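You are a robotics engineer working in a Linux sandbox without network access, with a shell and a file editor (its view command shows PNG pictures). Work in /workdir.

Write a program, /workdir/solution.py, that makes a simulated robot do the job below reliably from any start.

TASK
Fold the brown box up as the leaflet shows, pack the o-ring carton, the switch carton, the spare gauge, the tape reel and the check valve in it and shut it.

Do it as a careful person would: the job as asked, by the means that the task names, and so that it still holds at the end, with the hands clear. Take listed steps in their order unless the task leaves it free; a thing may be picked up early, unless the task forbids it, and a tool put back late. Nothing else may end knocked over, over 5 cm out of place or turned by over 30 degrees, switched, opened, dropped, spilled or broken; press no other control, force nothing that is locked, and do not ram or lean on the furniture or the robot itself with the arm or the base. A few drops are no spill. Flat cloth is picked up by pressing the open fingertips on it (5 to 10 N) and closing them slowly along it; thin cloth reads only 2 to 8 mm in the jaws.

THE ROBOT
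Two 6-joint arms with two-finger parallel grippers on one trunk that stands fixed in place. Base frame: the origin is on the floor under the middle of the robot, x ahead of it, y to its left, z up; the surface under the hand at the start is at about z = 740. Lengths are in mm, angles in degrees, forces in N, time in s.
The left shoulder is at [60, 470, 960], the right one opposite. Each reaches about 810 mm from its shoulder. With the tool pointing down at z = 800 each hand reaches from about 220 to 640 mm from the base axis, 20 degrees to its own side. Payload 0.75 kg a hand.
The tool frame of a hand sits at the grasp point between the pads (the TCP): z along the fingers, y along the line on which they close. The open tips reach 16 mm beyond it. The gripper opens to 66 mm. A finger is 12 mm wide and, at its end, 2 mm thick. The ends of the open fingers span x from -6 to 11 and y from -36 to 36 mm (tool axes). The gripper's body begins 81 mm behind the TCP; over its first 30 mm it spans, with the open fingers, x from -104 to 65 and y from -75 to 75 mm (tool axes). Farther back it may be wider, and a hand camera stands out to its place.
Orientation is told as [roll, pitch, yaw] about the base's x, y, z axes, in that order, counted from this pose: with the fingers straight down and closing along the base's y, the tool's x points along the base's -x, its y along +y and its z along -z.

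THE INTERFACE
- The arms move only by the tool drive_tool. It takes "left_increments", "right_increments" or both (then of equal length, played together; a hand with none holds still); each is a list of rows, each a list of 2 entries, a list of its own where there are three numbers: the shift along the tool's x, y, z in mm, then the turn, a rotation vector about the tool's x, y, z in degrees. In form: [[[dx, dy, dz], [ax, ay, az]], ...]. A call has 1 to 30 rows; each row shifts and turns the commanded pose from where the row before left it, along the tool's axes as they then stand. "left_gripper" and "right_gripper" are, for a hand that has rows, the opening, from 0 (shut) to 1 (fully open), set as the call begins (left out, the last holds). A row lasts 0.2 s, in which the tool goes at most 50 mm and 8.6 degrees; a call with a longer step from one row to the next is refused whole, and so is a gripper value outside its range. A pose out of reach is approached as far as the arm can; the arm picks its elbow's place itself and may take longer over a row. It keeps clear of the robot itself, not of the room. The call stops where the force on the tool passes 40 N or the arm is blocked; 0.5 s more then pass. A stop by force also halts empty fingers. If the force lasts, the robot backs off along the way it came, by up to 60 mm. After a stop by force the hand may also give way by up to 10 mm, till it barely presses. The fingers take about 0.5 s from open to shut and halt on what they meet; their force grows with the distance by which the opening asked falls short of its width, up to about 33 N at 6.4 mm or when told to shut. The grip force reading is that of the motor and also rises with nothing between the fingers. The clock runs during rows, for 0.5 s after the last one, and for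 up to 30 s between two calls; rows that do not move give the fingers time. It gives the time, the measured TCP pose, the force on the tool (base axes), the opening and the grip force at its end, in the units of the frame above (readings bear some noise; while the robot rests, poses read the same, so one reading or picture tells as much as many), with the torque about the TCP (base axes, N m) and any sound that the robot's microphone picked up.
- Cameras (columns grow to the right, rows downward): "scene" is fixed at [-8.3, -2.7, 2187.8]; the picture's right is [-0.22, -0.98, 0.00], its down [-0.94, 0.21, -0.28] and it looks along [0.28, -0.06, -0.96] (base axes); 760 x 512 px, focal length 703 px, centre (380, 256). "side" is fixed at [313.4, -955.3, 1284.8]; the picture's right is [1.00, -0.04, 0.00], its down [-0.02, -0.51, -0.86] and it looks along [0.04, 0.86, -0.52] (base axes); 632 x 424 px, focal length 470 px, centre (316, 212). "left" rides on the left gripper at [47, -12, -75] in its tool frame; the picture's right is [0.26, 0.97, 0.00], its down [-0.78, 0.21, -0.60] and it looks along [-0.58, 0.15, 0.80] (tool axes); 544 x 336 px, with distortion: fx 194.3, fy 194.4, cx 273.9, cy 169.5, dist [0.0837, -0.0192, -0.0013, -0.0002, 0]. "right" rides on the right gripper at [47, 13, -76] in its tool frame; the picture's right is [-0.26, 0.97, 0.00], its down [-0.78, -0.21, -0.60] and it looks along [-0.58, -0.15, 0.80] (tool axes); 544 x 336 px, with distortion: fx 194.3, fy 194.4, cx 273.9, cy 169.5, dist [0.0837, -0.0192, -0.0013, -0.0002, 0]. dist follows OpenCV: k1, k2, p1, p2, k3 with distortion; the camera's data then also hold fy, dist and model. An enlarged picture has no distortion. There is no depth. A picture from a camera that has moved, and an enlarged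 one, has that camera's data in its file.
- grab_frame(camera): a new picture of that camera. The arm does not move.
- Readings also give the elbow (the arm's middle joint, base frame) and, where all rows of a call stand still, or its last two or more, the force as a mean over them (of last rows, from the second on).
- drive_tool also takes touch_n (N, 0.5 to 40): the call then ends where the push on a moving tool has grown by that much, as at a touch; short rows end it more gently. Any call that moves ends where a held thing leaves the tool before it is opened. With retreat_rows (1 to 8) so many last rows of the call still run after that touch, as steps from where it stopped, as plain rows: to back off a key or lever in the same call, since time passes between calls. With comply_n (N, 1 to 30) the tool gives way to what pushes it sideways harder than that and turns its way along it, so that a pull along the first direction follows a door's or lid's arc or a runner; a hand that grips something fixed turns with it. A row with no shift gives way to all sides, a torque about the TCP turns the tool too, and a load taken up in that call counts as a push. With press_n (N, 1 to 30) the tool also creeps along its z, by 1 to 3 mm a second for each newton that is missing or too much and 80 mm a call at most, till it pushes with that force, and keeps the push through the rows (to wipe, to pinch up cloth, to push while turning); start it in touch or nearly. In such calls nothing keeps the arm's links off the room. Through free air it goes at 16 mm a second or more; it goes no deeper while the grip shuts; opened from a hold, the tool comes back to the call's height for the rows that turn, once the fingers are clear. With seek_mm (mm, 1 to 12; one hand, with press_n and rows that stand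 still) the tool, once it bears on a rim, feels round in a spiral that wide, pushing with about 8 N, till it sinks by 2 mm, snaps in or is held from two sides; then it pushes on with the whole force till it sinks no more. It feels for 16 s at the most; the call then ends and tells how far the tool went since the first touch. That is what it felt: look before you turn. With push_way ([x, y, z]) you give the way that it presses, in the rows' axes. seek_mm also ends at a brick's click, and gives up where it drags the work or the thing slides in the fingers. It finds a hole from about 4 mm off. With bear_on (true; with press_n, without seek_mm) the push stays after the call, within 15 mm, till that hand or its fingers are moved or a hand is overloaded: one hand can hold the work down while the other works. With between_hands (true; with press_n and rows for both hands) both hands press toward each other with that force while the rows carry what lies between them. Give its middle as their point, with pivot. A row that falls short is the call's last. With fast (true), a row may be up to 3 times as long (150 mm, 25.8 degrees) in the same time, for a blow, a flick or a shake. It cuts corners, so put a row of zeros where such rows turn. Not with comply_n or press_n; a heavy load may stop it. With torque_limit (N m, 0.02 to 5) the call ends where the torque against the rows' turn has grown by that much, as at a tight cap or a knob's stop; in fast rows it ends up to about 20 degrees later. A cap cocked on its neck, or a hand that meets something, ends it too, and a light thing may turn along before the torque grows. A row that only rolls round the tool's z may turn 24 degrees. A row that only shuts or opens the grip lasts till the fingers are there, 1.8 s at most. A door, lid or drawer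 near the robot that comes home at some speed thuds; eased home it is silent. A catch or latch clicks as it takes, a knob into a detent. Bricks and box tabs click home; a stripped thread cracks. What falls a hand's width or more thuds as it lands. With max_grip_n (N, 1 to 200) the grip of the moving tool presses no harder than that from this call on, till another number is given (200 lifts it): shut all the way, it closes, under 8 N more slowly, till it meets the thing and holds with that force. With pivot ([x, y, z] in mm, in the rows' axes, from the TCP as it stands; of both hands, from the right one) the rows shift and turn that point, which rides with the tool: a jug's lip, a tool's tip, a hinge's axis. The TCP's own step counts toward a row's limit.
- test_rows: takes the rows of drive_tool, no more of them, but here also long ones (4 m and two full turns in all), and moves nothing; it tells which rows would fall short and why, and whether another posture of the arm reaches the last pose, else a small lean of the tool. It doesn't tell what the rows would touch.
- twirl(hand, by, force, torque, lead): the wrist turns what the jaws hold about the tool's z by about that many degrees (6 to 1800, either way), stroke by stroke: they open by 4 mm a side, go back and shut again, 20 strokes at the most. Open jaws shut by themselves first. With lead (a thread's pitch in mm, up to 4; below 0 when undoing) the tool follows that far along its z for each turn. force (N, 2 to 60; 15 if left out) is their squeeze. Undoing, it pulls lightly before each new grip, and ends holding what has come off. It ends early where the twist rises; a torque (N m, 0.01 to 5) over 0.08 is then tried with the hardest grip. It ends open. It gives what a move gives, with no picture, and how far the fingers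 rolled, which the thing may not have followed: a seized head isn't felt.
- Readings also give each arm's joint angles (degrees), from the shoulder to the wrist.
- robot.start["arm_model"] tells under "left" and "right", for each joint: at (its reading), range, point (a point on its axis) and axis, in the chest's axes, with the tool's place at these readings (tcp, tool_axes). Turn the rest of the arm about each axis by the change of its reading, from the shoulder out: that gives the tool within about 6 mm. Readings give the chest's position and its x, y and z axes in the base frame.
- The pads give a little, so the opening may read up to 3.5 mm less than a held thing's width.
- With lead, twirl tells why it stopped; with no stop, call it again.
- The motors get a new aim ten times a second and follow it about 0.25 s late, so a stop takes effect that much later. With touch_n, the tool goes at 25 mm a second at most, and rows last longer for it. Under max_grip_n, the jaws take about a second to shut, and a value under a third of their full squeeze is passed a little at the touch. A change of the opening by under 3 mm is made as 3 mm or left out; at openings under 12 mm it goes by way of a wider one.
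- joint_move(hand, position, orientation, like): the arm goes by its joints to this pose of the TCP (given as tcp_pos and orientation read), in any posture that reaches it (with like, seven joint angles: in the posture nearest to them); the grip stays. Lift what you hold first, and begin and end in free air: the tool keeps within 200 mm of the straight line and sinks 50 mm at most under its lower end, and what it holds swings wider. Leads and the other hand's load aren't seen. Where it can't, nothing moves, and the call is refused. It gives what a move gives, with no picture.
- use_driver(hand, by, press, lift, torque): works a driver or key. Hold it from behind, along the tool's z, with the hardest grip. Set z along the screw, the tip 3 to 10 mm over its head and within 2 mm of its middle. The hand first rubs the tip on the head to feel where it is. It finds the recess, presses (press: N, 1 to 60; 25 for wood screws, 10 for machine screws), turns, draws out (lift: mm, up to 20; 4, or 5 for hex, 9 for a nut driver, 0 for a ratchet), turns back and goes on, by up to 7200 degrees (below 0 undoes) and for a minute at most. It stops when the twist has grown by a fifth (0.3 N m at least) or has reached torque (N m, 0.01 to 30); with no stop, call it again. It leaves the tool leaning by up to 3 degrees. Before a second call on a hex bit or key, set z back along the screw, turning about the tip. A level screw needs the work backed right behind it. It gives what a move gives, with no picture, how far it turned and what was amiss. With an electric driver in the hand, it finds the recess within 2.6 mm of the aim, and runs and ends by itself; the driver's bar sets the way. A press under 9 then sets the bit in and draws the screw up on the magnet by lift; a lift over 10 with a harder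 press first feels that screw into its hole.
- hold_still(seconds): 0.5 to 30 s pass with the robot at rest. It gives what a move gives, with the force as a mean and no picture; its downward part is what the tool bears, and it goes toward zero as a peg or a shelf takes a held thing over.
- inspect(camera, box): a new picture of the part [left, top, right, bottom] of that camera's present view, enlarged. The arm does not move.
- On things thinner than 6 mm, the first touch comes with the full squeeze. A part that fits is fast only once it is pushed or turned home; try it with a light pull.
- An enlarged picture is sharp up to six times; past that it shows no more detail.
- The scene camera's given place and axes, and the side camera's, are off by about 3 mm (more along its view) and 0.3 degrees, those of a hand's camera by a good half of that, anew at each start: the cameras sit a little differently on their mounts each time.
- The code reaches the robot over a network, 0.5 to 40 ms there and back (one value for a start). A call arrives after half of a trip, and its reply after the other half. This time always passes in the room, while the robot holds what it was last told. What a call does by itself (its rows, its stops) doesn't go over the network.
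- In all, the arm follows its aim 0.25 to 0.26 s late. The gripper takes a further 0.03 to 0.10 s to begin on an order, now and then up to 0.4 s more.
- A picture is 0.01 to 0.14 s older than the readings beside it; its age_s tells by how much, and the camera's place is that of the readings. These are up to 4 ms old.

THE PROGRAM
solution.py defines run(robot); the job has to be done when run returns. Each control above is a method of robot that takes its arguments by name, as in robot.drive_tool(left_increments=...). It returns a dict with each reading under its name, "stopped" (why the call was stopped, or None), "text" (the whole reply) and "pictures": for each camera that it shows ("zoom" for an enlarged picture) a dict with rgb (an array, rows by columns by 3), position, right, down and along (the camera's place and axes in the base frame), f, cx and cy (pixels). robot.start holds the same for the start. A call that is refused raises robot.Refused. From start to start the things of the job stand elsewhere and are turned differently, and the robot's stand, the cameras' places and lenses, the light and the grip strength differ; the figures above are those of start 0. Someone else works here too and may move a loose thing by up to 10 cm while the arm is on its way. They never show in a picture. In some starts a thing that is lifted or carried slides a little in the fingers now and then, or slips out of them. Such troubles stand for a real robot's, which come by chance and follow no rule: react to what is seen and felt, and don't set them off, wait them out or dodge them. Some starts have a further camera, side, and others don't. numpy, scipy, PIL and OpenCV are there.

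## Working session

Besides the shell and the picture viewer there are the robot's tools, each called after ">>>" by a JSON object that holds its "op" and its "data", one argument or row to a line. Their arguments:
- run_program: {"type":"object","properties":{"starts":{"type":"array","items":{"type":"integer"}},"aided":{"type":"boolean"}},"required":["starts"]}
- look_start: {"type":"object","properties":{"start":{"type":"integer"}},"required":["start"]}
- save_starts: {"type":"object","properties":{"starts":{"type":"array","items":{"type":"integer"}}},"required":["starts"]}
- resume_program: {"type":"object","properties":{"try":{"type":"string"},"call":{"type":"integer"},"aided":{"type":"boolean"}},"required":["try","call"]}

Start 0 reads:
time_s: 0.0
left_tcp_pos: [280.6, 70.4, 1059.4]
left_orientation: [1.2, 0.7, -0.2]
left_contact_force: [-0.1, 0.6, -0.4]
left_moment: [0.01, 0.01, 0.05]
left_gripper_width: 66.0
left_grasp_force: 0.0
left_joint angles: [61.1, 21.2, 0.0, 61.0, 0.0, 99.2, 60.8]
left_elbow: [139.0, 326.1, 1218.0]
right_tcp_pos: [311.3, -167.6, 1045.5]
right_orientation: [-0.9, 0.8, 0.2]
right_contact_force: [0.7, -0.5, 0.7]
right_moment: [0.01, -0.03, -0.01]
right_gripper_width: 66.0
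right_grasp_force: 0.0
right_joint angles: [50.2, 7.4, 0.0, 83.4, 0.1, 90.4, 50.0]
right_elbow: [121.9, -394.8, 1250.1]
chest position: [0.0, 0.1, 960.1]
chest axes: [[1.0, -0.0004, 0.0], [0.0004, 1.0, 0.0], [0.0, 0.0, 1.0]]
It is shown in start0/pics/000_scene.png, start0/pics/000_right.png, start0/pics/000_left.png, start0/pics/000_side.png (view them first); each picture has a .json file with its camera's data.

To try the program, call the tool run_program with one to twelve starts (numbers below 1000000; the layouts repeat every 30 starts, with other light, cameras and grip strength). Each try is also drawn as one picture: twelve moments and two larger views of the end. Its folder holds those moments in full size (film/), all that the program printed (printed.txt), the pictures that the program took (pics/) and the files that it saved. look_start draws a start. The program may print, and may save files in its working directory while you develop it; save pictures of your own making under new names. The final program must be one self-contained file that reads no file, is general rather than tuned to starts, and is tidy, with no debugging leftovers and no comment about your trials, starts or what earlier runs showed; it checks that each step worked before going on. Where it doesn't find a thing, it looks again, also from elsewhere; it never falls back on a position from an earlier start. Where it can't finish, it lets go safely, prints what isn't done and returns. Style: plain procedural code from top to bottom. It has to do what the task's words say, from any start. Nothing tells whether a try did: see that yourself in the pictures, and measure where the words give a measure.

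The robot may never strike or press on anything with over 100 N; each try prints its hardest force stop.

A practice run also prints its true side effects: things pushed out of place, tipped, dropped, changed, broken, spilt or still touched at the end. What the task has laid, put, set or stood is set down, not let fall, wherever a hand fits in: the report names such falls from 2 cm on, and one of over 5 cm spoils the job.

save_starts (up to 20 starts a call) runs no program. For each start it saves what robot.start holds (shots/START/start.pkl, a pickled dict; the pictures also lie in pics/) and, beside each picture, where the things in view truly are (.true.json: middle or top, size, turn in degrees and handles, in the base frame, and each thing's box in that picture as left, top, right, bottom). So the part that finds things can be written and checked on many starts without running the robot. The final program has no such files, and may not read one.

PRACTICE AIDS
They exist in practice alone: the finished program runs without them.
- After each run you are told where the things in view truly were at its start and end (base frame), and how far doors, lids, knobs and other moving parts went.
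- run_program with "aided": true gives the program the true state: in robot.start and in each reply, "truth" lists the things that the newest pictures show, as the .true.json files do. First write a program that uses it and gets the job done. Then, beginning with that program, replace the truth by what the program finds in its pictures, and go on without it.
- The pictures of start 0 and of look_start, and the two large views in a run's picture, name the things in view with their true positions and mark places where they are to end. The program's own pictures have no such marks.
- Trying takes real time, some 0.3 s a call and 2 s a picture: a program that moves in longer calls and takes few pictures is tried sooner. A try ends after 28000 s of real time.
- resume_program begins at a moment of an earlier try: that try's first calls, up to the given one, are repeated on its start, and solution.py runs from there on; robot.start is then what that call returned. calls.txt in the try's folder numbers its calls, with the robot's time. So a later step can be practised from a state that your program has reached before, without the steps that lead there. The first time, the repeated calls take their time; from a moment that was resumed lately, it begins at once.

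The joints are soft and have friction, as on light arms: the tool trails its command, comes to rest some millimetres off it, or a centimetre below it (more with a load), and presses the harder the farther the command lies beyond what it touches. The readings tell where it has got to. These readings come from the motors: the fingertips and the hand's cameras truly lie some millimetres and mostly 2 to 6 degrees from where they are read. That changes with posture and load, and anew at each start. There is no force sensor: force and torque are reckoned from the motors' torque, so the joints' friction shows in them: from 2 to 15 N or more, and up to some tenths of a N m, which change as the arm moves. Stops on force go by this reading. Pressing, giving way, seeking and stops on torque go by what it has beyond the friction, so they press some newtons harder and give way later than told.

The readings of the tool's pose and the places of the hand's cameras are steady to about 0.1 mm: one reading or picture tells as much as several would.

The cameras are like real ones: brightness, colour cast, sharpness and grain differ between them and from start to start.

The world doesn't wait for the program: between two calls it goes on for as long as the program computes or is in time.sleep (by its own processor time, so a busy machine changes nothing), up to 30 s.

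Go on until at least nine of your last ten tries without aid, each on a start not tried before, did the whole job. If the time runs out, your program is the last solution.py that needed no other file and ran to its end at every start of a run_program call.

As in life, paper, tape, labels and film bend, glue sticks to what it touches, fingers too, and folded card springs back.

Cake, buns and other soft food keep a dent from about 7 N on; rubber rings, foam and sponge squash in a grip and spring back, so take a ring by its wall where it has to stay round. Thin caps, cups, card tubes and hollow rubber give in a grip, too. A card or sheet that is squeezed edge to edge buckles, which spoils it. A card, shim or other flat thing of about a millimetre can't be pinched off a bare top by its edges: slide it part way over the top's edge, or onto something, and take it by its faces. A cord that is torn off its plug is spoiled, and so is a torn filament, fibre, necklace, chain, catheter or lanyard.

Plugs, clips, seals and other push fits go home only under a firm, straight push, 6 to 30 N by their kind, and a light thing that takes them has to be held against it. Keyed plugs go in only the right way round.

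```bash
cd /workdir; ls -laR . | head -60; nproc; python3 -V; for f in start0/pics/*.json; do echo $f; cat $f; echo; done
```

```text
.:
total 16
drwxr-xr-x  4 agent agent 4096 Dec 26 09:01 .
drwxr-xr-x 22 root  root  4096 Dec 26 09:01 ..
drwxr-xr-x  2 agent agent 4096 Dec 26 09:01 pics
drwxr-xr-x  3 agent agent 4096 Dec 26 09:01 start0

./pics:
total 8
drwxr-xr-x 2 agent agent 4096 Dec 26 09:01 .
drwxr-xr-x 4 agent agent 4096 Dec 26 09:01 ..

./start0:
total 12
drwxr-xr-x 3 agent agent 4096 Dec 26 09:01 .
drwxr-xr-x 4 agent agent 4096 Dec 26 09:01 ..
drwxr-xr-x 2 agent agent 4096 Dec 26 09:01 pics

./start0/pics:
total 1428
drwxr-xr-x 2 agent agent   4096 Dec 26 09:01 .
drwxr-xr-x 3 agent agent   4096 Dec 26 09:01 ..
-rw-r--r-- 1 agent agent    273 Jan  1  1970 000_left.json
-rw-r--r-- 1 agent agent 232024 Jan  1  1970 000_left.png
-rw-r--r-- 1 agent agent    277 Jan  1  1970 000_right.json
-rw-r--r-- 1 agent agent 250601 Jan  1  1970 000_right.png
-rw-r--r-- 1 agent agent    195 Jan  1  1970 000_scene.json
-rw-r--r-- 1 agent agent 554732 Jan  1  1970 000_scene.png
-rw-r--r-- 1 agent agent    195 Jan  1  1970 000_side.json
-rw-r--r-- 1 agent agent 389368 Jan  1  1970 000_side.png
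2
Python 3.13.15
start0/pics/000_left.json
{"position": [234.4, 56.4, 1135.0], "right": [-0.2523, 0.9674, 0.0233], "down": [0.7828, 0.19, 0.5925], "along": [0.5687, 0.1678, -0.8052], "f": 194.3, "cx": 273.9, "cy": 169.5, "fy": 194.4, "dist": [0.0837, -0.0192, -0.0013, -0.0002, 0], "model": "radial", "age_s": 0.097}
start0/pics/000_right.json
{"position": [265.6, -153.8, 1121.9], "right": [0.2528, 0.9674, -0.0189], "down": [0.7848, -0.1936, 0.5889], "along": [0.5659, -0.1637, -0.808], "f": 194.3, "cx": 273.9, "cy": 169.5, "fy": 194.4, "dist": [0.0837, -0.0192, -0.0013, -0.0002, 0], "model": "radial", "age_s": 0.09}
start0/pics/000_scene.json
{"position": [-8.3, -2.7, 2187.8], "right": [-0.2203, -0.9754, 0.0], "down": [-0.9355, 0.2113, -0.2831], "along": [0.2762, -0.0624, -0.9591], "f": 703.4, "cx": 380.0, "cy": 256.0, "age_s": 0.098}
start0/pics/000_side.json
{"position": [313.4, -955.3, 1284.8], "right": [0.999, -0.0446, 0.0], "down": [-0.023, -0.5147, -0.8571], "along": [0.0382, 0.8562, -0.5152], "f": 470.4, "cx": 316.0, "cy": 212.0, "age_s": 0.099}
```

View /workdir/start0/pics/000_scene.png

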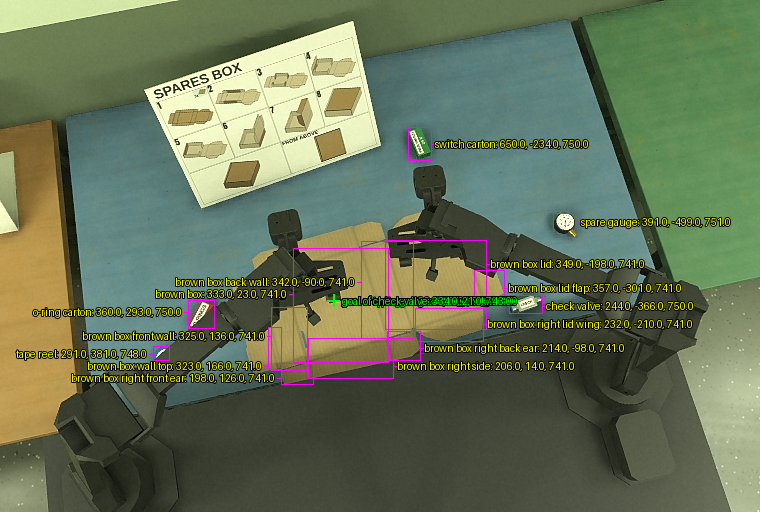

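View /workdir/start0/pics/000_side.png

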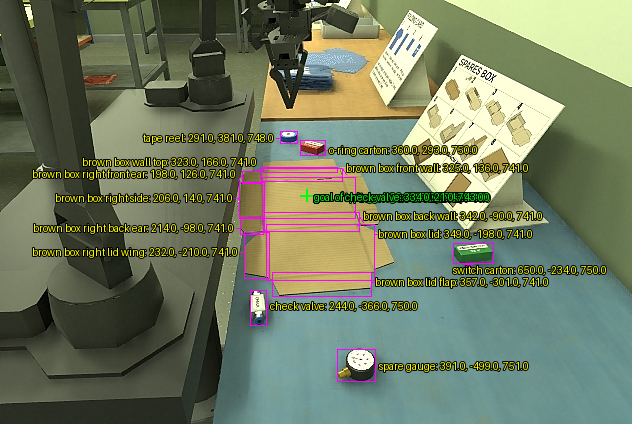

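View /workdir/start0/pics/000_left.png

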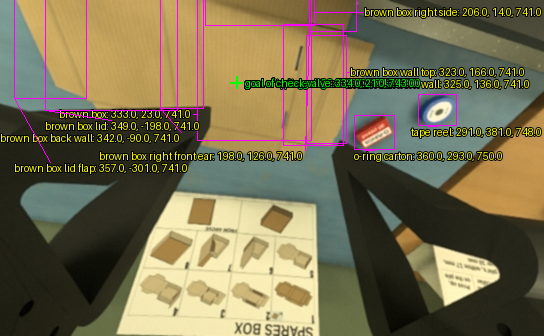

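View /workdir/start0/pics/000_right.png

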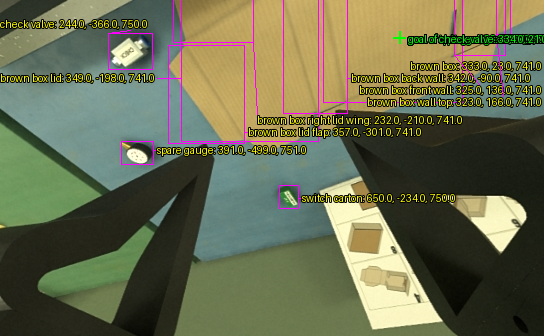

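>>> {"op": "save_starts", "data": {
  "starts": [0,1,2,3,4,5,6,7,8,9,10,11,12,13,14,15,16,17,18,19]
}}

```text
shots/0: start.pkl, pics/000_scene.true.json, pics/000_right.true.json, pics/000_left.true.json, pics/000_side.true.json
shots/1: start.pkl, pics/000_scene.true.json, pics/000_right.true.json, pics/000_left.true.json, pics/000_side.true.json
shots/2: start.pkl, pics/000_scene.true.json, pics/000_right.true.json, pics/000_left.true.json, pics/000_side.true.json
shots/3: start.pkl, pics/000_scene.true.json, pics/000_right.true.json, pics/000_left.true.json, pics/000_side.true.json
shots/4: start.pkl, pics/000_scene.true.json, pics/000_right.true.json, pics/000_left.true.json, pics/000_side.true.json
shots/5: start.pkl, pics/000_scene.true.json, pics/000_right.true.json, pics/000_left.true.json, pics/000_side.true.json
shots/6: start.pkl, pics/000_scene.true.json, pics/000_right.true.json, pics/000_left.true.json, pics/000_side.true.json
shots/7: start.pkl, pics/000_scene.true.json, pics/000_right.true.json, pics/000_left.true.json, pics/000_side.true.json
shots/8: start.pkl, pics/000_scene.true.json, pics/000_right.true.json, pics/000_left.true.json, pics/000_side.true.json
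shots/9: start.pkl, pics/000_scene.true.json, pics/000_right.true.json, pics/000_left.true.json, pics/000_side.true.json
shots/10: start.pkl, pics/000_scene.true.json, pics/000_right.true.json, pics/000_left.true.json, pics/000_side.true.json
shots/11: start.pkl, pics/000_scene.true.json, pics/000_right.true.json, pics/000_left.true.json, pics/000_side.true.json
shots/12: start.pkl, pics/000_scene.true.json, pics/000_right.true.json, pics/000_left.true.json, pics/000_side.true.json
shots/13: start.pkl, pics/000_scene.true.json, pics/000_right.true.json, pics/000_left.true.json, pics/000_side.true.json
shots/14: start.pkl, pics/000_scene.true.json, pics/000_right.true.json, pics/000_left.true.json, pics/000_side.true.json
shots/15: start.pkl, pics/000_scene.true.json, pics/000_right.true.json, pics/000_left.true.json, pics/000_side.true.json
shots/16: start.pkl, pics/000_scene.true.json, pics/000_right.true.json, pics/000_left.true.json, pics/000_side.true.json
shots/17: start.pkl, pics/000_scene.true.json, pics/000_right.true.json, pics/000_left.true.json, pics/000_side.true.json
shots/18: start.pkl, pics/000_scene.true.json, pics/000_right.true.json, pics/000_left.true.json, pics/000_side.true.json
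shots/19: start.pkl, pics/000_scene.true.json, pics/000_right.true.json, pics/000_left.true.json, pics/000_side.true.json
```

```bash
cd /workdir; cat > solution.py <<'E'
import numpy as np, cv2, pickle
def run(robot):
    print({k:v for k,v in robot.start.items() if k!='pictures'})
    r=robot.inspect(camera='scene',box=[140,15,390,215])
    print(r['text'])
    for b in ([150,85,230,145],[205,70,285,130],[255,55,335,115],[295,40,375,100],[170,120,250,180],[220,105,300,165],[270,85,350,145],[305,70,385,130],[200,145,290,205],[275,115,375,185]):
        r=robot.inspect(camera='scene',box=b)
    r=robot.inspect(camera='side',box=[400,50,580,240])
E
```

```text
(no output)
```

>>> {"op": "run_program", "data": {
  "starts": [0],
  "aided": true
}}

```text
start 0: the program ran to its end; ended at 0 s after 12 calls; force stops 0; side effects: none; picture: runs/002_start0/film.png
truly, at the start (base frame, mm): brown box middle [333.0, 23.0, 741.0], turned -176.0 degrees; o-ring carton middle [360.0, 293.0, 750.0], turned -36.0 degrees; brown box inside top [334.0, 21.0, 743.0], turned -176.0 degrees; switch carton middle [650.0, -234.0, 750.0], turned 8.0 degrees; spare gauge middle [391.0, -499.0, 751.0], turned -63.0 degrees; tape reel middle [291.0, 381.0, 748.0], turned -154.0 degrees; check valve middle [244.0, -366.0, 750.0], turned -82.0 degrees; brown box lid middle [349.0, -198.0, 741.0], turned to 0.0 degrees (shut 90.0, open 0.0); brown box back wall middle [342.0, -90.0, 741.0], turned to -0.0 degrees (shut 90.0, open 0.0); brown box right lid wing middle [232.0, -210.0, 741.0], turned to 0.0 degrees (shut 90.0, open 0.0); brown box right back ear middle [214.0, -98.0, 741.0], turned to 0.0 degrees (shut 90.0, open 0.0); brown box right side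 middle [206.0, 14.0, 741.0], turned to 0.0 degrees (shut 90.0, open 0.0); brown box front wall middle [325.0, 136.0, 741.0], turned to -0.0 degrees (shut 90.0, open 0.0); brown box right front ear middle [198.0, 126.0, 741.0], turned to -0.0 degrees (shut 90.0, open 0.0); brown box wall top middle [323.0, 166.0, 741.0], turned to -0.0 degrees (shut 90.0, open 0.0); brown box lid flap middle [357.0, -301.0, 741.0], turned to 0.0 degrees (shut 90.0, open 0.0)
truly, at the end (base frame, mm): brown box middle [333.0, 23.0, 741.0], turned -176.0 degrees; o-ring carton middle [360.0, 293.0, 750.0], turned -36.0 degrees; brown box inside top [334.0, 21.0, 743.0], turned -176.0 degrees; switch carton middle [650.0, -234.0, 750.0], turned 8.0 degrees; spare gauge middle [391.0, -499.0, 751.0], turned -63.0 degrees; tape reel middle [291.0, 381.0, 748.0], turned -154.0 degrees; check valve middle [244.0, -366.0, 750.0], turned -82.0 degrees; brown box lid middle [349.0, -198.0, 741.0], turned to 0.0 degrees (shut 90.0, open 0.0); brown box back wall middle [342.0, -90.0, 741.0], turned to -0.0 degrees (shut 90.0, open 0.0); brown box right lid wing middle [232.0, -210.0, 741.0], turned to 0.0 degrees (shut 90.0, open 0.0); brown box right back ear middle [214.0, -98.0, 741.0], turned to 0.0 degrees (shut 90.0, open 0.0); brown box right side middle [206.0, 14.0, 741.0], turned to 0.0 degrees (shut 90.0, open 0.0); brown box front wall middle [325.0, 136.0, 741.0], turned to -0.0 degrees (shut 90.0, open 0.0); brown box right front ear middle [198.0, 126.0, 741.0], turned to -0.0 degrees (shut 90.0, open 0.0); brown box wall top middle [323.0, 166.0, 741.0], turned to -0.0 degrees (shut 90.0, open 0.0); brown box lid flap middle [357.0, -301.0, 741.0], turned to 0.0 degrees (shut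 90.0, open 0.0)
truly, parts that move: brown box lid turns from 90 (shut) to 0 (open) degrees: 0 at the start, 0 to 0 on the way, 0 at the end; brown box back wall turns from 90 (shut) to 0 (open) degrees: -0 at the start, -0 to -0 on the way, -0 at the end; brown box right lid wing turns from 90 (shut) to 0 (open) degrees: 0 at the start, 0 to 0 on the way, 0 at the end; brown box right back ear turns from 90 (shut) to 0 (open) degrees: 0 at the start, 0 to 0 on the way, 0 at the end; brown box right side turns from 90 (shut) to 0 (open) degrees: 0 at the start, 0 to 0 on the way, 0 at the end; brown box front wall turns from 90 (shut) to 0 (open) degrees: -0 at the start, -0 to -0 on the way, -0 at the end; brown box right front ear turns from 90 (shut) to 0 (open) degrees: -0 at the start, -0 to -0 on the way, -0 at the end; brown box wall top turns from 90 (shut) to 0 (open) degrees: -0 at the start, -0 to -0 on the way, -0 at the end
 'shut_open': [90.0, 0.0]}, {'name': 'brown box right side', 'centre': [206.0, 14.0, 741.0], 'moves': 'turns', 'axis': [-0.07, 1.0, 0.0], 'pivot': [232.0, 16.0, 741.0], 'now': 0.0, 'shut_open': [90.0, 0.0]}, {'name': 'brown box front wall', 'centre': [325.0, 136.0, 741.0], 'moves': 'turns', 'axis': [1.0, 0.07, 0.0], 'pivot': [327.0, 109.0, 741.0], 'now': -0.0, 'shut_open': [90.0, 0.0]}, {'name': 'brown box right front ear', 'centre': [198.0, 126.0, 741.0], 'handles': [[200.0, 149.0, 741.0]], 'moves': 'turns', 'axis': [1.0, 0.07, 0.0], 'pivot': [199.0, 97.0, 741.0], 'now': -0.0, 'shut_open': [90.0, 0.0]}, {'name': 'brown box wall top', 'centre': [323.0, 166.0, 741.0], 'moves': 'turns', 'axis': [1.0, 0.07, 0.0], 'pivot': [323.0, 162.0, 741.0], 'now': -0.0, 'shut_open': [90.0, 0.0]}, {'name': 'brown box lid flap', 'centre': [357.0, -301.0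, 741.0], 'handles': [[358.0, -316.0, 741.0]], 'moves': 'turns', 'axis': [-1.0, -0.07, 0.0], 'pivot': [355.0, -279.0, 741.0], 'now': 0.0, 'shut_open': [90.0, 0.0]}], 'arm_model': {'left': {'at': [61.06, 21.19, 0.0, 60.96, 0.02, 99.25, 60.83], 'range': [[-175.0, 175.0], [-104.0, 70.0], [0.0, 0.0], [2.0, 178.0], [-175.0, 175.0], [-105.0, 126.0], [-175.0, 175.0]], 'point': [[60.0, 470.0, -48.1], [60.0, 470.0, 0.0], [60.0, 470.0, 0.0], [139.3, 326.5, 258.2], [235.2, 153.1, 285.5], [283.1, 66.4, 299.1], [281.9, 68.6, 194.4]], 'axis': [[0.0, 0.0, -1.0], [0.8751, 0.4839, 0.0], [0.0, 0.0, 0.0], [0.8751, 0.4839, 0.0], [-0.4793, 0.867, -0.1364], [0.8752, 0.4838, -0.0004], [0.0122, -0.0213, 0.9997]], 'slides': [False, False, False, False, False, False, False], 'tcp': [280.8, 70.7, 99.4], 'tool_axes': [[-0.9999, 0.0032, 0.0114], [0.0035, 0.9998, 0.0212], [-0.0114, 0.0213, -0.9997]]}, 'right': {'at': [50.23, 7.41, 0.0, 83.45, 0.09, 90.4, 50.0], 'range': [[-175.0, 175.0], [-104.0, 70.0], [0.0, 0.0], [2.0, 178.0], [-175.0, 175.0], [-105.0, 126.0], [-175.0, 175.0]], 'point': [[60.0, -470.0, -48.0], [60.0, -470.0, 0.0], [60.0, -470.0, 0.0], [122.5, -394.9, 289.8], [250.4, -241.2, 286.8], [314.4, -164.3, 285.3], [312.8, -166.0, 180.6]], 'axis': [[0.0, 0.0, 1.0], [-0.7686, 0.6397, 0.0], [0.0, 0.0, 0.0], [-0.7686, 0.6397, 0.0], [0.6396, 0.7686, -0.0149], [-0.7686, 0.6397, 0.0016], [-0.0152, -0.0157, -0.9998]], 'slides': [False, False, False, False, False, False, False], 'tcp': [311.4, -167.5, 85.6], 'tool_axes': [[-0.9999, -0.0032, 0.0145], [-0.0034, 0.9999, -0.0157], [-0.0144, -0.0157, -0.9998]]}}}
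2.56 times; it has an f, cx and cy of its own
```

```bash
cd /workdir; ls runs/002_start0 runs/002_start0/pics; cat runs/002_start0/calls.txt; python3 -c "
import json
for c in ['scene','left','right','side']:
    d=json.load(open(f'shots/0/pics/000_{c}.true.json'))
    print(c)
    for t in (d if isinstance(d,list) else d.items()): print('  ',t)
" | head -70
```

```text
runs/002_start0:
calls.txt
film
film.png
pics
printed.txt
solution.py

runs/002_start0/pics:
000_left.json
000_left.png
000_right.json
000_right.png
000_scene.json
000_scene.png
000_side.json
000_side.png
001_zoom.json
001_zoom.png
002_zoom.json
002_zoom.png
003_zoom.json
003_zoom.png
004_zoom.json
004_zoom.png
005_zoom.json
005_zoom.png
006_zoom.json
006_zoom.png
007_zoom.json
007_zoom.png
008_zoom.json
008_zoom.png
009_zoom.json
009_zoom.png
010_zoom.json
010_zoom.png
011_zoom.json
011_zoom.png
012_zoom.json
012_zoom.png
1 0.0 s inspect
2 0.1 s inspect
3 0.1 s inspect
4 0.1 s inspect
5 0.1 s inspect
6 0.1 s inspect
7 0.2 s inspect
8 0.2 s inspect
9 0.2 s inspect
10 0.2 s inspect
11 0.3 s inspect
12 0.3 s inspect
scene
   ('time_s', 0.0)
   ('things', [{'name': 'brown box', 'centre': [333.0, 23.0, 741.0], 'size': [203.0, 173.0, 3.0], 'yaw': -176.0, 'tilt': 0, 'foot_top_z': [740.0, 743.0], 'box': [293, 248, 388, 362]}, {'name': 'o-ring carton', 'centre': [360.0, 293.0, 750.0], 'size': [60.0, 40.0, 20.0], 'yaw': -36.0, 'tilt': 0, 'foot_top_z': [740.0, 760.0], 'box': [188, 300, 214, 328]}, {'name': 'brown box inside', 'top': [334.0, 21.0, 743.0], 'size': [176.0, 136.0], 'yaw': -176.0}, {'name': 'switch carton', 'centre': [650.0, -234.0, 750.0], 'size': [65.0, 30.0, 20.0], 'yaw': 8.0, 'tilt': 0, 'foot_top_z': [740.0, 760.0], 'box': [408, 127, 431, 160]}, {'name': 'spare gauge', 'centre': [391.0, -499.0, 751.0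], 'size': [42.0, 57.0, 22.0], 'yaw': -63.0, 'tilt': 0, 'foot_top_z': [740.0, 762.0], 'box': [553, 213, 577, 237]}, {'name': 'tape reel', 'centre': [291.0, 381.0, 748.0], 'size': [52.0, 52.0, 17.0], 'yaw': -154.0, 'tilt': 0, 'foot_top_z': [740.0, 757.0], 'box': [153, 346, 169, 360]}, {'name': 'check valve', 'centre': [244.0, -366.0, 750.0], 'size': [68.0, 24.0, 20.0], 'yaw': -82.0, 'tilt': 0, 'foot_top_z': [740.0, 760.0], 'box': [509, 295, 542, 313]}, {'name': 'brown box lid', 'centre': [349.0, -198.0, 741.0], 'moves': 'turns', 'axis': [-1.0, -0.07, 0.0], 'pivot': [343.0, -116.0, 741.0], 'now': 0.0, 'shut_open': [90.0, 0.0], 'box': [385, 240, 486, 329]}, {'name': 'brown box back wall', 'centre': [342.0, -90.0, 741.0], 'moves': 'turns', 'axis': [-1.0, -0.07, 0.0], 'pivot': [340.0, -63.0, 741.0], 'now': -0.0, 'shut_open': [90.0, 0.0], 'box': [361, 241, 413, 338]}, {'name': 'brown box right lid wing', 'centre': [232.0, -210.0, 741.0], 'handles': [[217.0, -223.0, 741.0]], 'moves': 'turns', 'axis': [-0.07, 1.0, 0.0], 'pivot': [253.0, -205.0, 741.0], 'now': 0.0, 'shut_open': [90.0, 0.0], 'box': [415, 308, 483, 341]}, {'name': 'brown box right back ear', 'centre': [214.0, -98.0, 741.0], 'handles': [[220.0, -121.0, 741.0]], 'moves': 'turns', 'axis': [-1.0, -0.07, 0.0], 'pivot': [211.0, -69.0, 741.0], 'now': 0.0, 'shut_open': [90.0, 0.0], 'box': [387, 331, 420, 360]}, {'name': 'brown box right side', 'centre': [206.0, 14.0, 741.0], 'moves': 'turns', 'axis': [-0.07, 1.0, 0.0], 'pivot': [232.0, 16.0, 741.0], 'now': 0.0, 'shut_open': [90.0, 0.0], 'box': [308, 338, 393, 378]}, {'name': 'brown box front wall', 'centre': [325.0, 136.0, 741.0], 'moves': 'turns', 'axis': [1.0, 0.07, 0.0], 'pivot': [327.0, 109.0, 741.0], 'now': -0.0, 'shut_open': [90.0, 0.0], 'box': [271, 307, 307, 370]},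 {'name': 'brown box right front ear', 'centre': [198.0, 126.0, 741.0], 'handles': [[200.0, 149.0, 741.0]], 'moves': 'turns', 'axis': [1.0, 0.07, 0.0], 'pivot': [199.0, 97.0, 741.0], 'now': -0.0, 'shut_open': [90.0, 0.0], 'box': [281, 363, 313, 384]}, {'name': 'brown box wall top', 'centre': [323.0, 166.0, 741.0], 'moves': 'turns', 'axis': [1.0, 0.07, 0.0], 'pivot': [323.0, 162.0, 741.0], 'now': -0.0, 'shut_open': [90.0, 0.0], 'box': [268, 327, 281, 369]}, {'name': 'brown box lid flap', 'centre': [357.0, -301.0, 741.0], 'handles': [[358.0, -316.0, 741.0]], 'moves': 'turns', 'axis': [-1.0, -0.07, 0.0], 'pivot': [355.0, -279.0, 741.0], 'now': 0.0, 'shut_open': [90.0, 0.0], 'box': [474, 270, 504, 304]}])
left
   ('time_s', 0.0)
   ('things', [{'name': 'brown box', 'centre': [333.0, 23.0, 741.0], 'size': [203.0, 173.0, 3.0], 'yaw': -176.0, 'tilt': 0, 'foot_top_z': [740.0, 743.0], 'box': [197, -2, 311, 140]}, {'name': 'o-ring carton', 'centre': [360.0, 293.0, 750.0], 'size': [60.0, 40.0, 20.0], 'yaw': -36.0, 'tilt': 0, 'foot_top_z': [740.0, 760.0], 'box': [354, 115, 394, 149]}, {'name': 'brown box inside', 'top': [334.0, 21.0, 743.0], 'size': [176.0, 136.0], 'yaw': -176.0}, {'name': 'switch carton', 'centre': [650.0, -234.0, 750.0], 'size': [65.0, 30.0, 20.0], 'yaw': 8.0, 'tilt': 0, 'foot_top_z': [740.0, 760.0]}, {'name': 'spare gauge', 'centre': [391.0, -499.0, 751.0], 'size': [42.0, 57.0, 22.0], 'yaw': -63.0, 'tilt': 0, 'foot_top_z': [740.0, 762.0]}, {'name': 'tape reel', 'centre': [291.0, 381.0, 748.0], 'size': [52.0, 52.0, 17.0], 'yaw': -154.0, 'tilt': 0, 'foot_top_z': [740.0, 757.0], 'box': [418, 94, 456, 125]}, {'name': 'check valve', 'centre': [244.0, -366.0, 750.0], 'size': [68.0, 24.0, 20.0], 'yaw': -82.0, 'tilt': 0, 'foot_top_z': [740.0, 760.0]}, {'name': 'brown box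 lid', 'centre': [349.0, -198.0, 741.0], 'moves': 'turns', 'axis': [-1.0, -0.07, 0.0], 'pivot': [343.0, -116.0, 741.0], 'now': 0.0, 'shut_open': [90.0, 0.0], 'box': [45, -8, 177, 110]}, {'name': 'brown box back wall', 'centre': [342.0, -90.0, 741.0], 'moves': 'turns', 'axis': [-1.0, -0.07, 0.0], 'pivot': [340.0, -63.0, 741.0], 'now': -0.0, 'shut_open': [90.0, 0.0], 'box': [160, -3, 203, 108]}, {'name': 'brown box right lid wing', 'centre': [232.0, -210.0, 741.0], 'handles': [[217.0, -223.0, 741.0]], 'moves': 'turns', 'axis': [-0.07, 1.0, 0.0], 'pivot': [253.0, -205.0, 741.0], 'now': 0.0, 'shut_open': [90.0, 0.0]}, {'name': 'brown box right back ear', 'centre': [214.0, -98.0, 741.0], 'handles': [[220.0, -121.0, 741.0]], 'moves': 'turns', 'axis': [-1.0, -0.07, 0.0], 'pivot': [211.0, -69.0, 741.0], 'now': 0.0, 'shut_open': [90.0, 0.0]}, {'name': 'brown box right side', 'centre': [206.0, 14.0, 741.0], 'moves': 'turns', 'axis': [-0.07, 1.0, 0.0], 'pivot': [232.0, 16.0, 741.0], 'now': 0.0, 'shut_open': [90.0, 0.0], 'box': [205, -2, 314, 25]}, {'name': 'brown box front wall', 'centre': [325.0, 136.0, 741.0], 'moves': 'turns', 'axis': [1.0, 0.07, 0.0], 'pivot': [327.0, 109.0, 741.0], 'now': -0.0, 'shut_open': [90.0, 0.0], 'box': [283, 24, 343, 145]}, {'name': 'brown box right front ear', 'centre': [198.0, 126.0, 741.0], 'handles': [[200.0, 149.0, 741.0]], 'moves': 'turns', 'axis': [1.0, 0.07, 0.0], 'pivot': [199.0, 97.0, 741.0], 'now': -0.0, 'shut_open': [90.0, 0.0], 'box': [309, -2, 356, 31]}, {'name': 'brown box wall top', 'centre': [323.0, 166.0, 741.0], 'moves': 'turns', 'axis': [1.0, 0.07, 0.0], 'pivot': [323.0, 162.0, 741.0], 'now': -0.0, 'shut_open': [90.0, 0.0], 'box': [306, 35, 346, 143]}, {'name': 'brown box lid flap', 'centre': [357.0, -301.0, 741.0], 'handles': [[358.0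, -316.0, 741.0]], 'moves': 'turns', 'axis': [-1.0, -0.07, 0.0], 'pivot': [355.0, -279.0, 741.0], 'now': 0.0, 'shut_open': [90.0, 0.0], 'box': [14, -8, 86, 98]}])
right
   ('time_s', 0.0)
   ('things', [{'name': 'brown box', 'centre': [333.0, 23.0, 741.0], 'size': [203.0, 173.0, 3.0], 'yaw': -176.0, 'tilt': 0, 'foot_top_z': [740.0, 743.0], 'box': [323, -6, 462, 102]}, {'name': 'o-ring carton', 'centre': [360.0, 293.0, 750.0], 'size': [60.0, 40.0, 20.0], 'yaw': -36.0, 'tilt': 0, 'foot_top_z': [740.0, 760.0]}, {'name': 'brown box inside', 'top': [334.0, 21.0, 743.0], 'size': [176.0, 136.0], 'yaw': -176.0}, {'name': 'switch carton', 'centre': [650.0, -234.0, 750.0], 'size': [65.0, 30.0, 20.0], 'yaw': 8.0, 'tilt': 0, 'foot_top_z': [740.0, 760.0], 'box': [279, 185, 298, 208]}, {'name': 'spare gauge', 'centre': [391.0, -499.0, 751.0], 'size': [42.0, 57.0, 22.0], 'yaw': -63.0, 'tilt': 0, 'foot_top_z': [740.0, 762.0], 'box': [121, 141, 153, 164]}, {'name': 'tape reel', 'centre': [291.0, 381.0, 748.0], 'size': [52.0, 52.0, 17.0], 'yaw': -154.0, 'tilt': 0, 'foot_top_z': [740.0, 757.0]}, {'name': 'check valve', 'centre': [244.0, -366.0, 750.0], 'size': [68.0, 24.0, 20.0], 'yaw': -82.0, 'tilt': 0, 'foot_top_z': [740.0, 760.0], 'box': [108, 33, 152, 69]}, {'name': 'brown box lid', 'centre': [349.0, -198.0, 741.0], 'moves': 'turns', 'axis': [-1.0, -0.07, 0.0], 'pivot': [343.0, -116.0, 741.0], 'now': 0.0, 'shut_open': [90.0, 0.0], 'box': [181, -3, 318, 141]}, {'name': 'brown box back wall', 'centre': [342.0, -90.0, 741.0], 'moves': 'turns', 'axis': [-1.0, -0.07, 0.0], 'pivot': [340.0, -63.0, 741.0], 'now': -0.0, 'shut_open': [90.0, 0.0], 'box': [283, -2, 347, 113]}, {'name': 'brown box right lid wing', 'centre': [232.0, -210.0, 741.0], 'handles': [[217.0, -223.0, 741.0]], 'moves': 'turns',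 'axis': [-0.07, 1.0, 0.0], 'pivot': [253.0, -205.0, 741.0], 'now': 0.0, 'shut_open': [90.0, 0.0], 'box': [173, -3, 253, 42]}, {'name': 'brown box right back ear', 'centre': [214.0, -98.0, 741.0], 'handles': [[220.0, -121.0, 741.0]], 'moves': 'turns', 'axis': [-1.0, -0.07, 0.0], 'pivot': [211.0, -69.0, 741.0], 'now': 0.0, 'shut_open': [90.0, 0.0]}, {'name': 'brown box right side', 'centre': [206.0, 14.0, 741.0], 'moves': 'turns', 'axis': [-0.07, 1.0, 0.0], 'pivot': [232.0, 16.0, 741.0], 'now': 0.0, 'shut_open': [90.0, 0.0]}, {'name': 'brown box front wall', 'centre': [325.0, 136.0, 741.0], 'moves': 'turns', 'axis': [1.0, 0.07, 0.0], 'pivot': [327.0, 109.0, 741.0], 'now': -0.0, 'shut_open': [90.0, 0.0], 'box': [454, -8, 505, 55]}, {'name': 'brown box right front ear', 'centre': [198.0, 126.0, 741.0], 'handles': [[200.0, 149.0, 741.0]], 'moves': 'turns', 'axis': [1.0, 0.07, 0.0], 'pivot': [199.0, 97.0, 741.0], 'now': -0.0, 'shut_open': [90.0, 0.0]}, {'name': 'brown box wall top', 'centre': [323.0, 166.0, 741.0], 'moves': 'turns', 'axis': [1.0, 0.07, 0.0], 'pivot': [323.0, 162.0, 741.0], 'now': -0.0, 'shut_open': [90.0, 0.0], 'box': [496, -8, 510, 34]}, {'name': 'brown box lid flap', 'centre': [357.0, -301.0, 741.0], 'handles': [[358.0, -316.0, 741.0]], 'moves': 'turns', 'axis': [-1.0, -0.07, 0.0], 'pivot': [355.0, -279.0, 741.0], 'now': 0.0, 'shut_open': [90.0, 0.0], 'box': [168, 45, 244, 143]}])
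side
   ('time_s', 0.0)
   ('things', [{'name': 'brown box', 'centre': [333.0, 23.0, 741.0], 'size': [203.0, 173.0, 3.0], 'yaw': -176.0, 'tilt': 0, 'foot_top_z': [740.0, 743.0], 'box': [262, 177, 355, 218]}, {'name': 'o-ring carton', 'centre': [360.0, 293.0, 750.0], 'size': [60.0, 40.0, 20.0], 'yaw': -36.0, 'tilt': 0, 'foot_top_z': [740.0, 760.0], 'box': [300, 140, 325, 155]}, {'name': 'brown box inside', 'top': [334.0, 21.0, 743.0], 'size': [176.0, 136.0], 'yaw': -176.0}, {'name': 'switch carton', 'centre': [650.0, -234.0, 750.0], 'size': [65.0, 30.0, 20.0], 'yaw': 8.0, 'tilt': 0, 'foot_top_z': [740.0, 760.0], 'box': [453, 243, 493, 263]}, {'name': 'spare gauge', 'centre': [391.0, -499.0, 751.0], 'size': [42.0, 57.0, 22.0], 'yaw': -63.0, 'tilt': 0, 'foot_top_z': [740.0, 762.0], 'box': [337, 349, 375, 381]}, {'name': 'tape reel', 'centre': [291.0, 381.0, 748.0], 'size': [52.0, 52.0, 17.0], 'yaw': -154.0, 'tilt': 0, 'foot_top_z': [740.0, 757.0], 'box': [280, 131, 297, 143]}, {'name': 'check valve', 'centre': [244.0, -366.0, 750.0], 'size': [68.0, 24.0, 20.0], 'yaw': -82.0, 'tilt': 0, 'foot_top_z': [740.0, 760.0], 'box': [250, 290, 266, 325]}, {'name': 'brown box lid', 'centre': [349.0, -198.0, 741.0], 'moves': 'turns', 'axis': [-1.0, -0.07, 0.0], 'pivot': [343.0, -116.0, 741.0], 'now': 0.0, 'shut_open': [90.0, 0.0], 'box': [266, 224, 374, 280]}, {'name': 'brown box back wall', 'centre': [342.0, -90.0, 741.0], 'moves': 'turns', 'axis': [-1.0, -0.07, 0.0], 'pivot': [340.0, -63.0, 741.0], 'now': -0.0, 'shut_open': [90.0, 0.0], 'box': [264, 212, 359, 231]}, {'name': 'brown box right lid wing', 'centre': [232.0, -210.0, 741.0], 'handles': [[217.0, -223.0, 741.0]], 'moves': 'turns', 'axis': [-0.07, 1.0, 0.0], 'pivot': [253.0, -205.0, 741.0], 'now': 0.0, 'shut_open': [90.0, 0.0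], 'box': [244, 232, 269, 278]}, {'name': 'brown box right back ear', 'centre': [214.0, -98.0, 741.0], 'handles': [[220.0, -121.0, 741.0]], 'moves': 'turns', 'axis': [-1.0, -0.07, 0.0], 'pivot': [211.0, -69.0, 741.0], 'now': 0.0, 'shut_open': [90.0, 0.0], 'box': [240, 217, 263, 234]}, {'name': 'brown box right side', 'centre': [206.0, 14.0, 741.0], 'moves': 'turns', 'axis': [-0.07, 1.0, 0.0], 'pivot': [232.0, 16.0, 741.0], 'now': 0.0, 'shut_open': [90.0, 0.0], 'box': [239, 182, 264, 218]}, {'name': 'brown box front wall', 'centre': [325.0, 136.0, 741.0], 'moves': 'turns', 'axis': [1.0, 0.07, 0.0], 'pivot': [327.0, 109.0, 741.0], 'now': -0.0, 'shut_open': [90.0, 0.0], 'box': [261, 168, 342, 181]}, {'name': 'brown box right front ear', 'centre': [198.0, 126.0, 741.0], 'handles': [[200.0, 149.0, 741.0]], 'moves': 'turns', 'axis': [1.0, 0.07, 0.0], 'pivot': [199.0, 97.0, 741.0], 'now': -0.0, 'shut_open': [90.0, 0.0], 'box': [242, 171, 261, 183]}, {'name': 'brown box wall top', 'centre': [323.0, 166.0, 741.0], 'moves': 'turns', 'axis': [1.0, 0.07, 0.0], 'pivot': [323.0, 162.0, 741.0], 'now': -0.0, 'shut_open': [90.0, 0.0], 'box': [263, 167, 337, 172]}, {'name': 'brown box lid flap', 'centre': [357.0, -301.0, 741.0], 'handles': [[358.0, -316.0, 741.0]], 'moves': 'turns', 'axis': [-1.0, -0.07, 0.0], 'pivot': [355.0, -279.0, 741.0], 'now': 0.0, 'shut_open': [90.0, 0.0], 'box': [272, 272, 371, 296]}])
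```

View /workdir/runs/002_start0/pics/001_zoom.png

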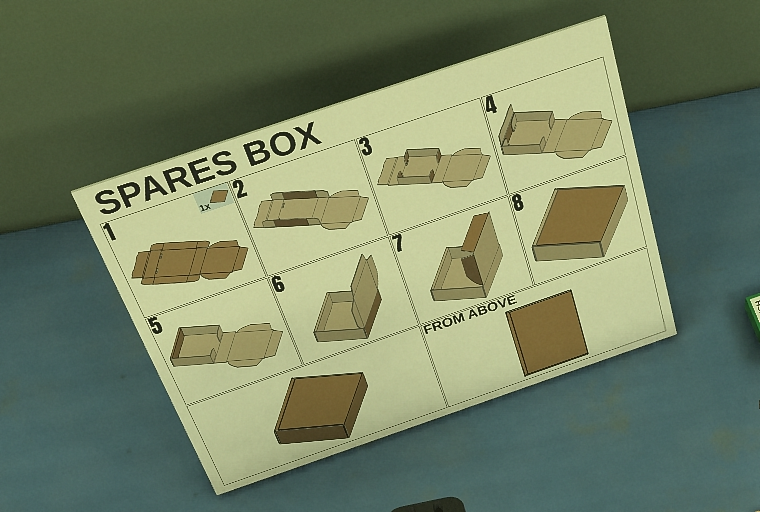

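View /workdir/runs/002_start0/pics/012_zoom.png

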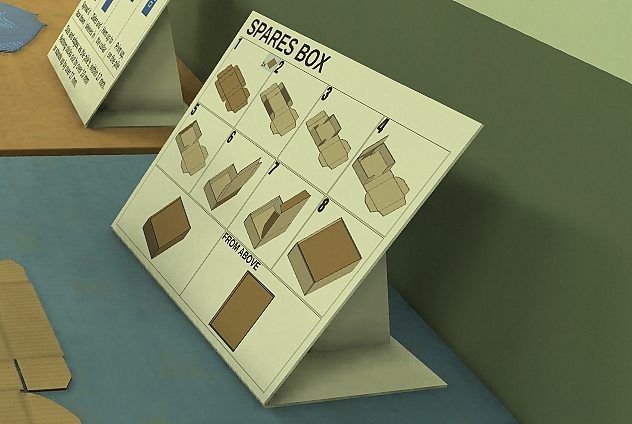

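```bash
cd /workdir; mkdir -p v; cat > mont.py <<'E'
import sys, cv2, numpy as np
def mont(files,out,cols=3,w=640,label=True):
    ims=[]
    for f in files:
        im=cv2.imread(f) if isinstance(f,str) else f
        s=w/im.shape[1]
        im=cv2.resize(im,(w,int(im.shape[0]*s)),interpolation=cv2.INTER_AREA if s<1 else cv2.INTER_CUBIC)
        if label and isinstance(f,str): cv2.putText(im,'/'.join(f.split('/')[-3::2])[-34:],(4,14),0,0.45,(0,0,255),1)
        ims.append(im)
    h=max(i.shape[0] for i in ims)
    ims=[np.pad(i,((0,h-i.shape[0]),(0,0),(0,0))) for i in ims]
    while len(ims)%cols: ims.append(ims[0]*0)
    cv2.imwrite(out,np.vstack([np.hstack(ims[i:i+cols]) for i in range(0,len(ims),cols)]))
if __name__=='__main__':
    mont(sys.argv[4:],sys.argv[1],int(sys.argv[2]),int(sys.argv[3]))
E
python3 mont.py v/a.png 4 480 runs/002_start0/pics/00[2-9]_zoom.png runs/002_start0/pics/01[01]_zoom.png
```

```text
(no output)
```

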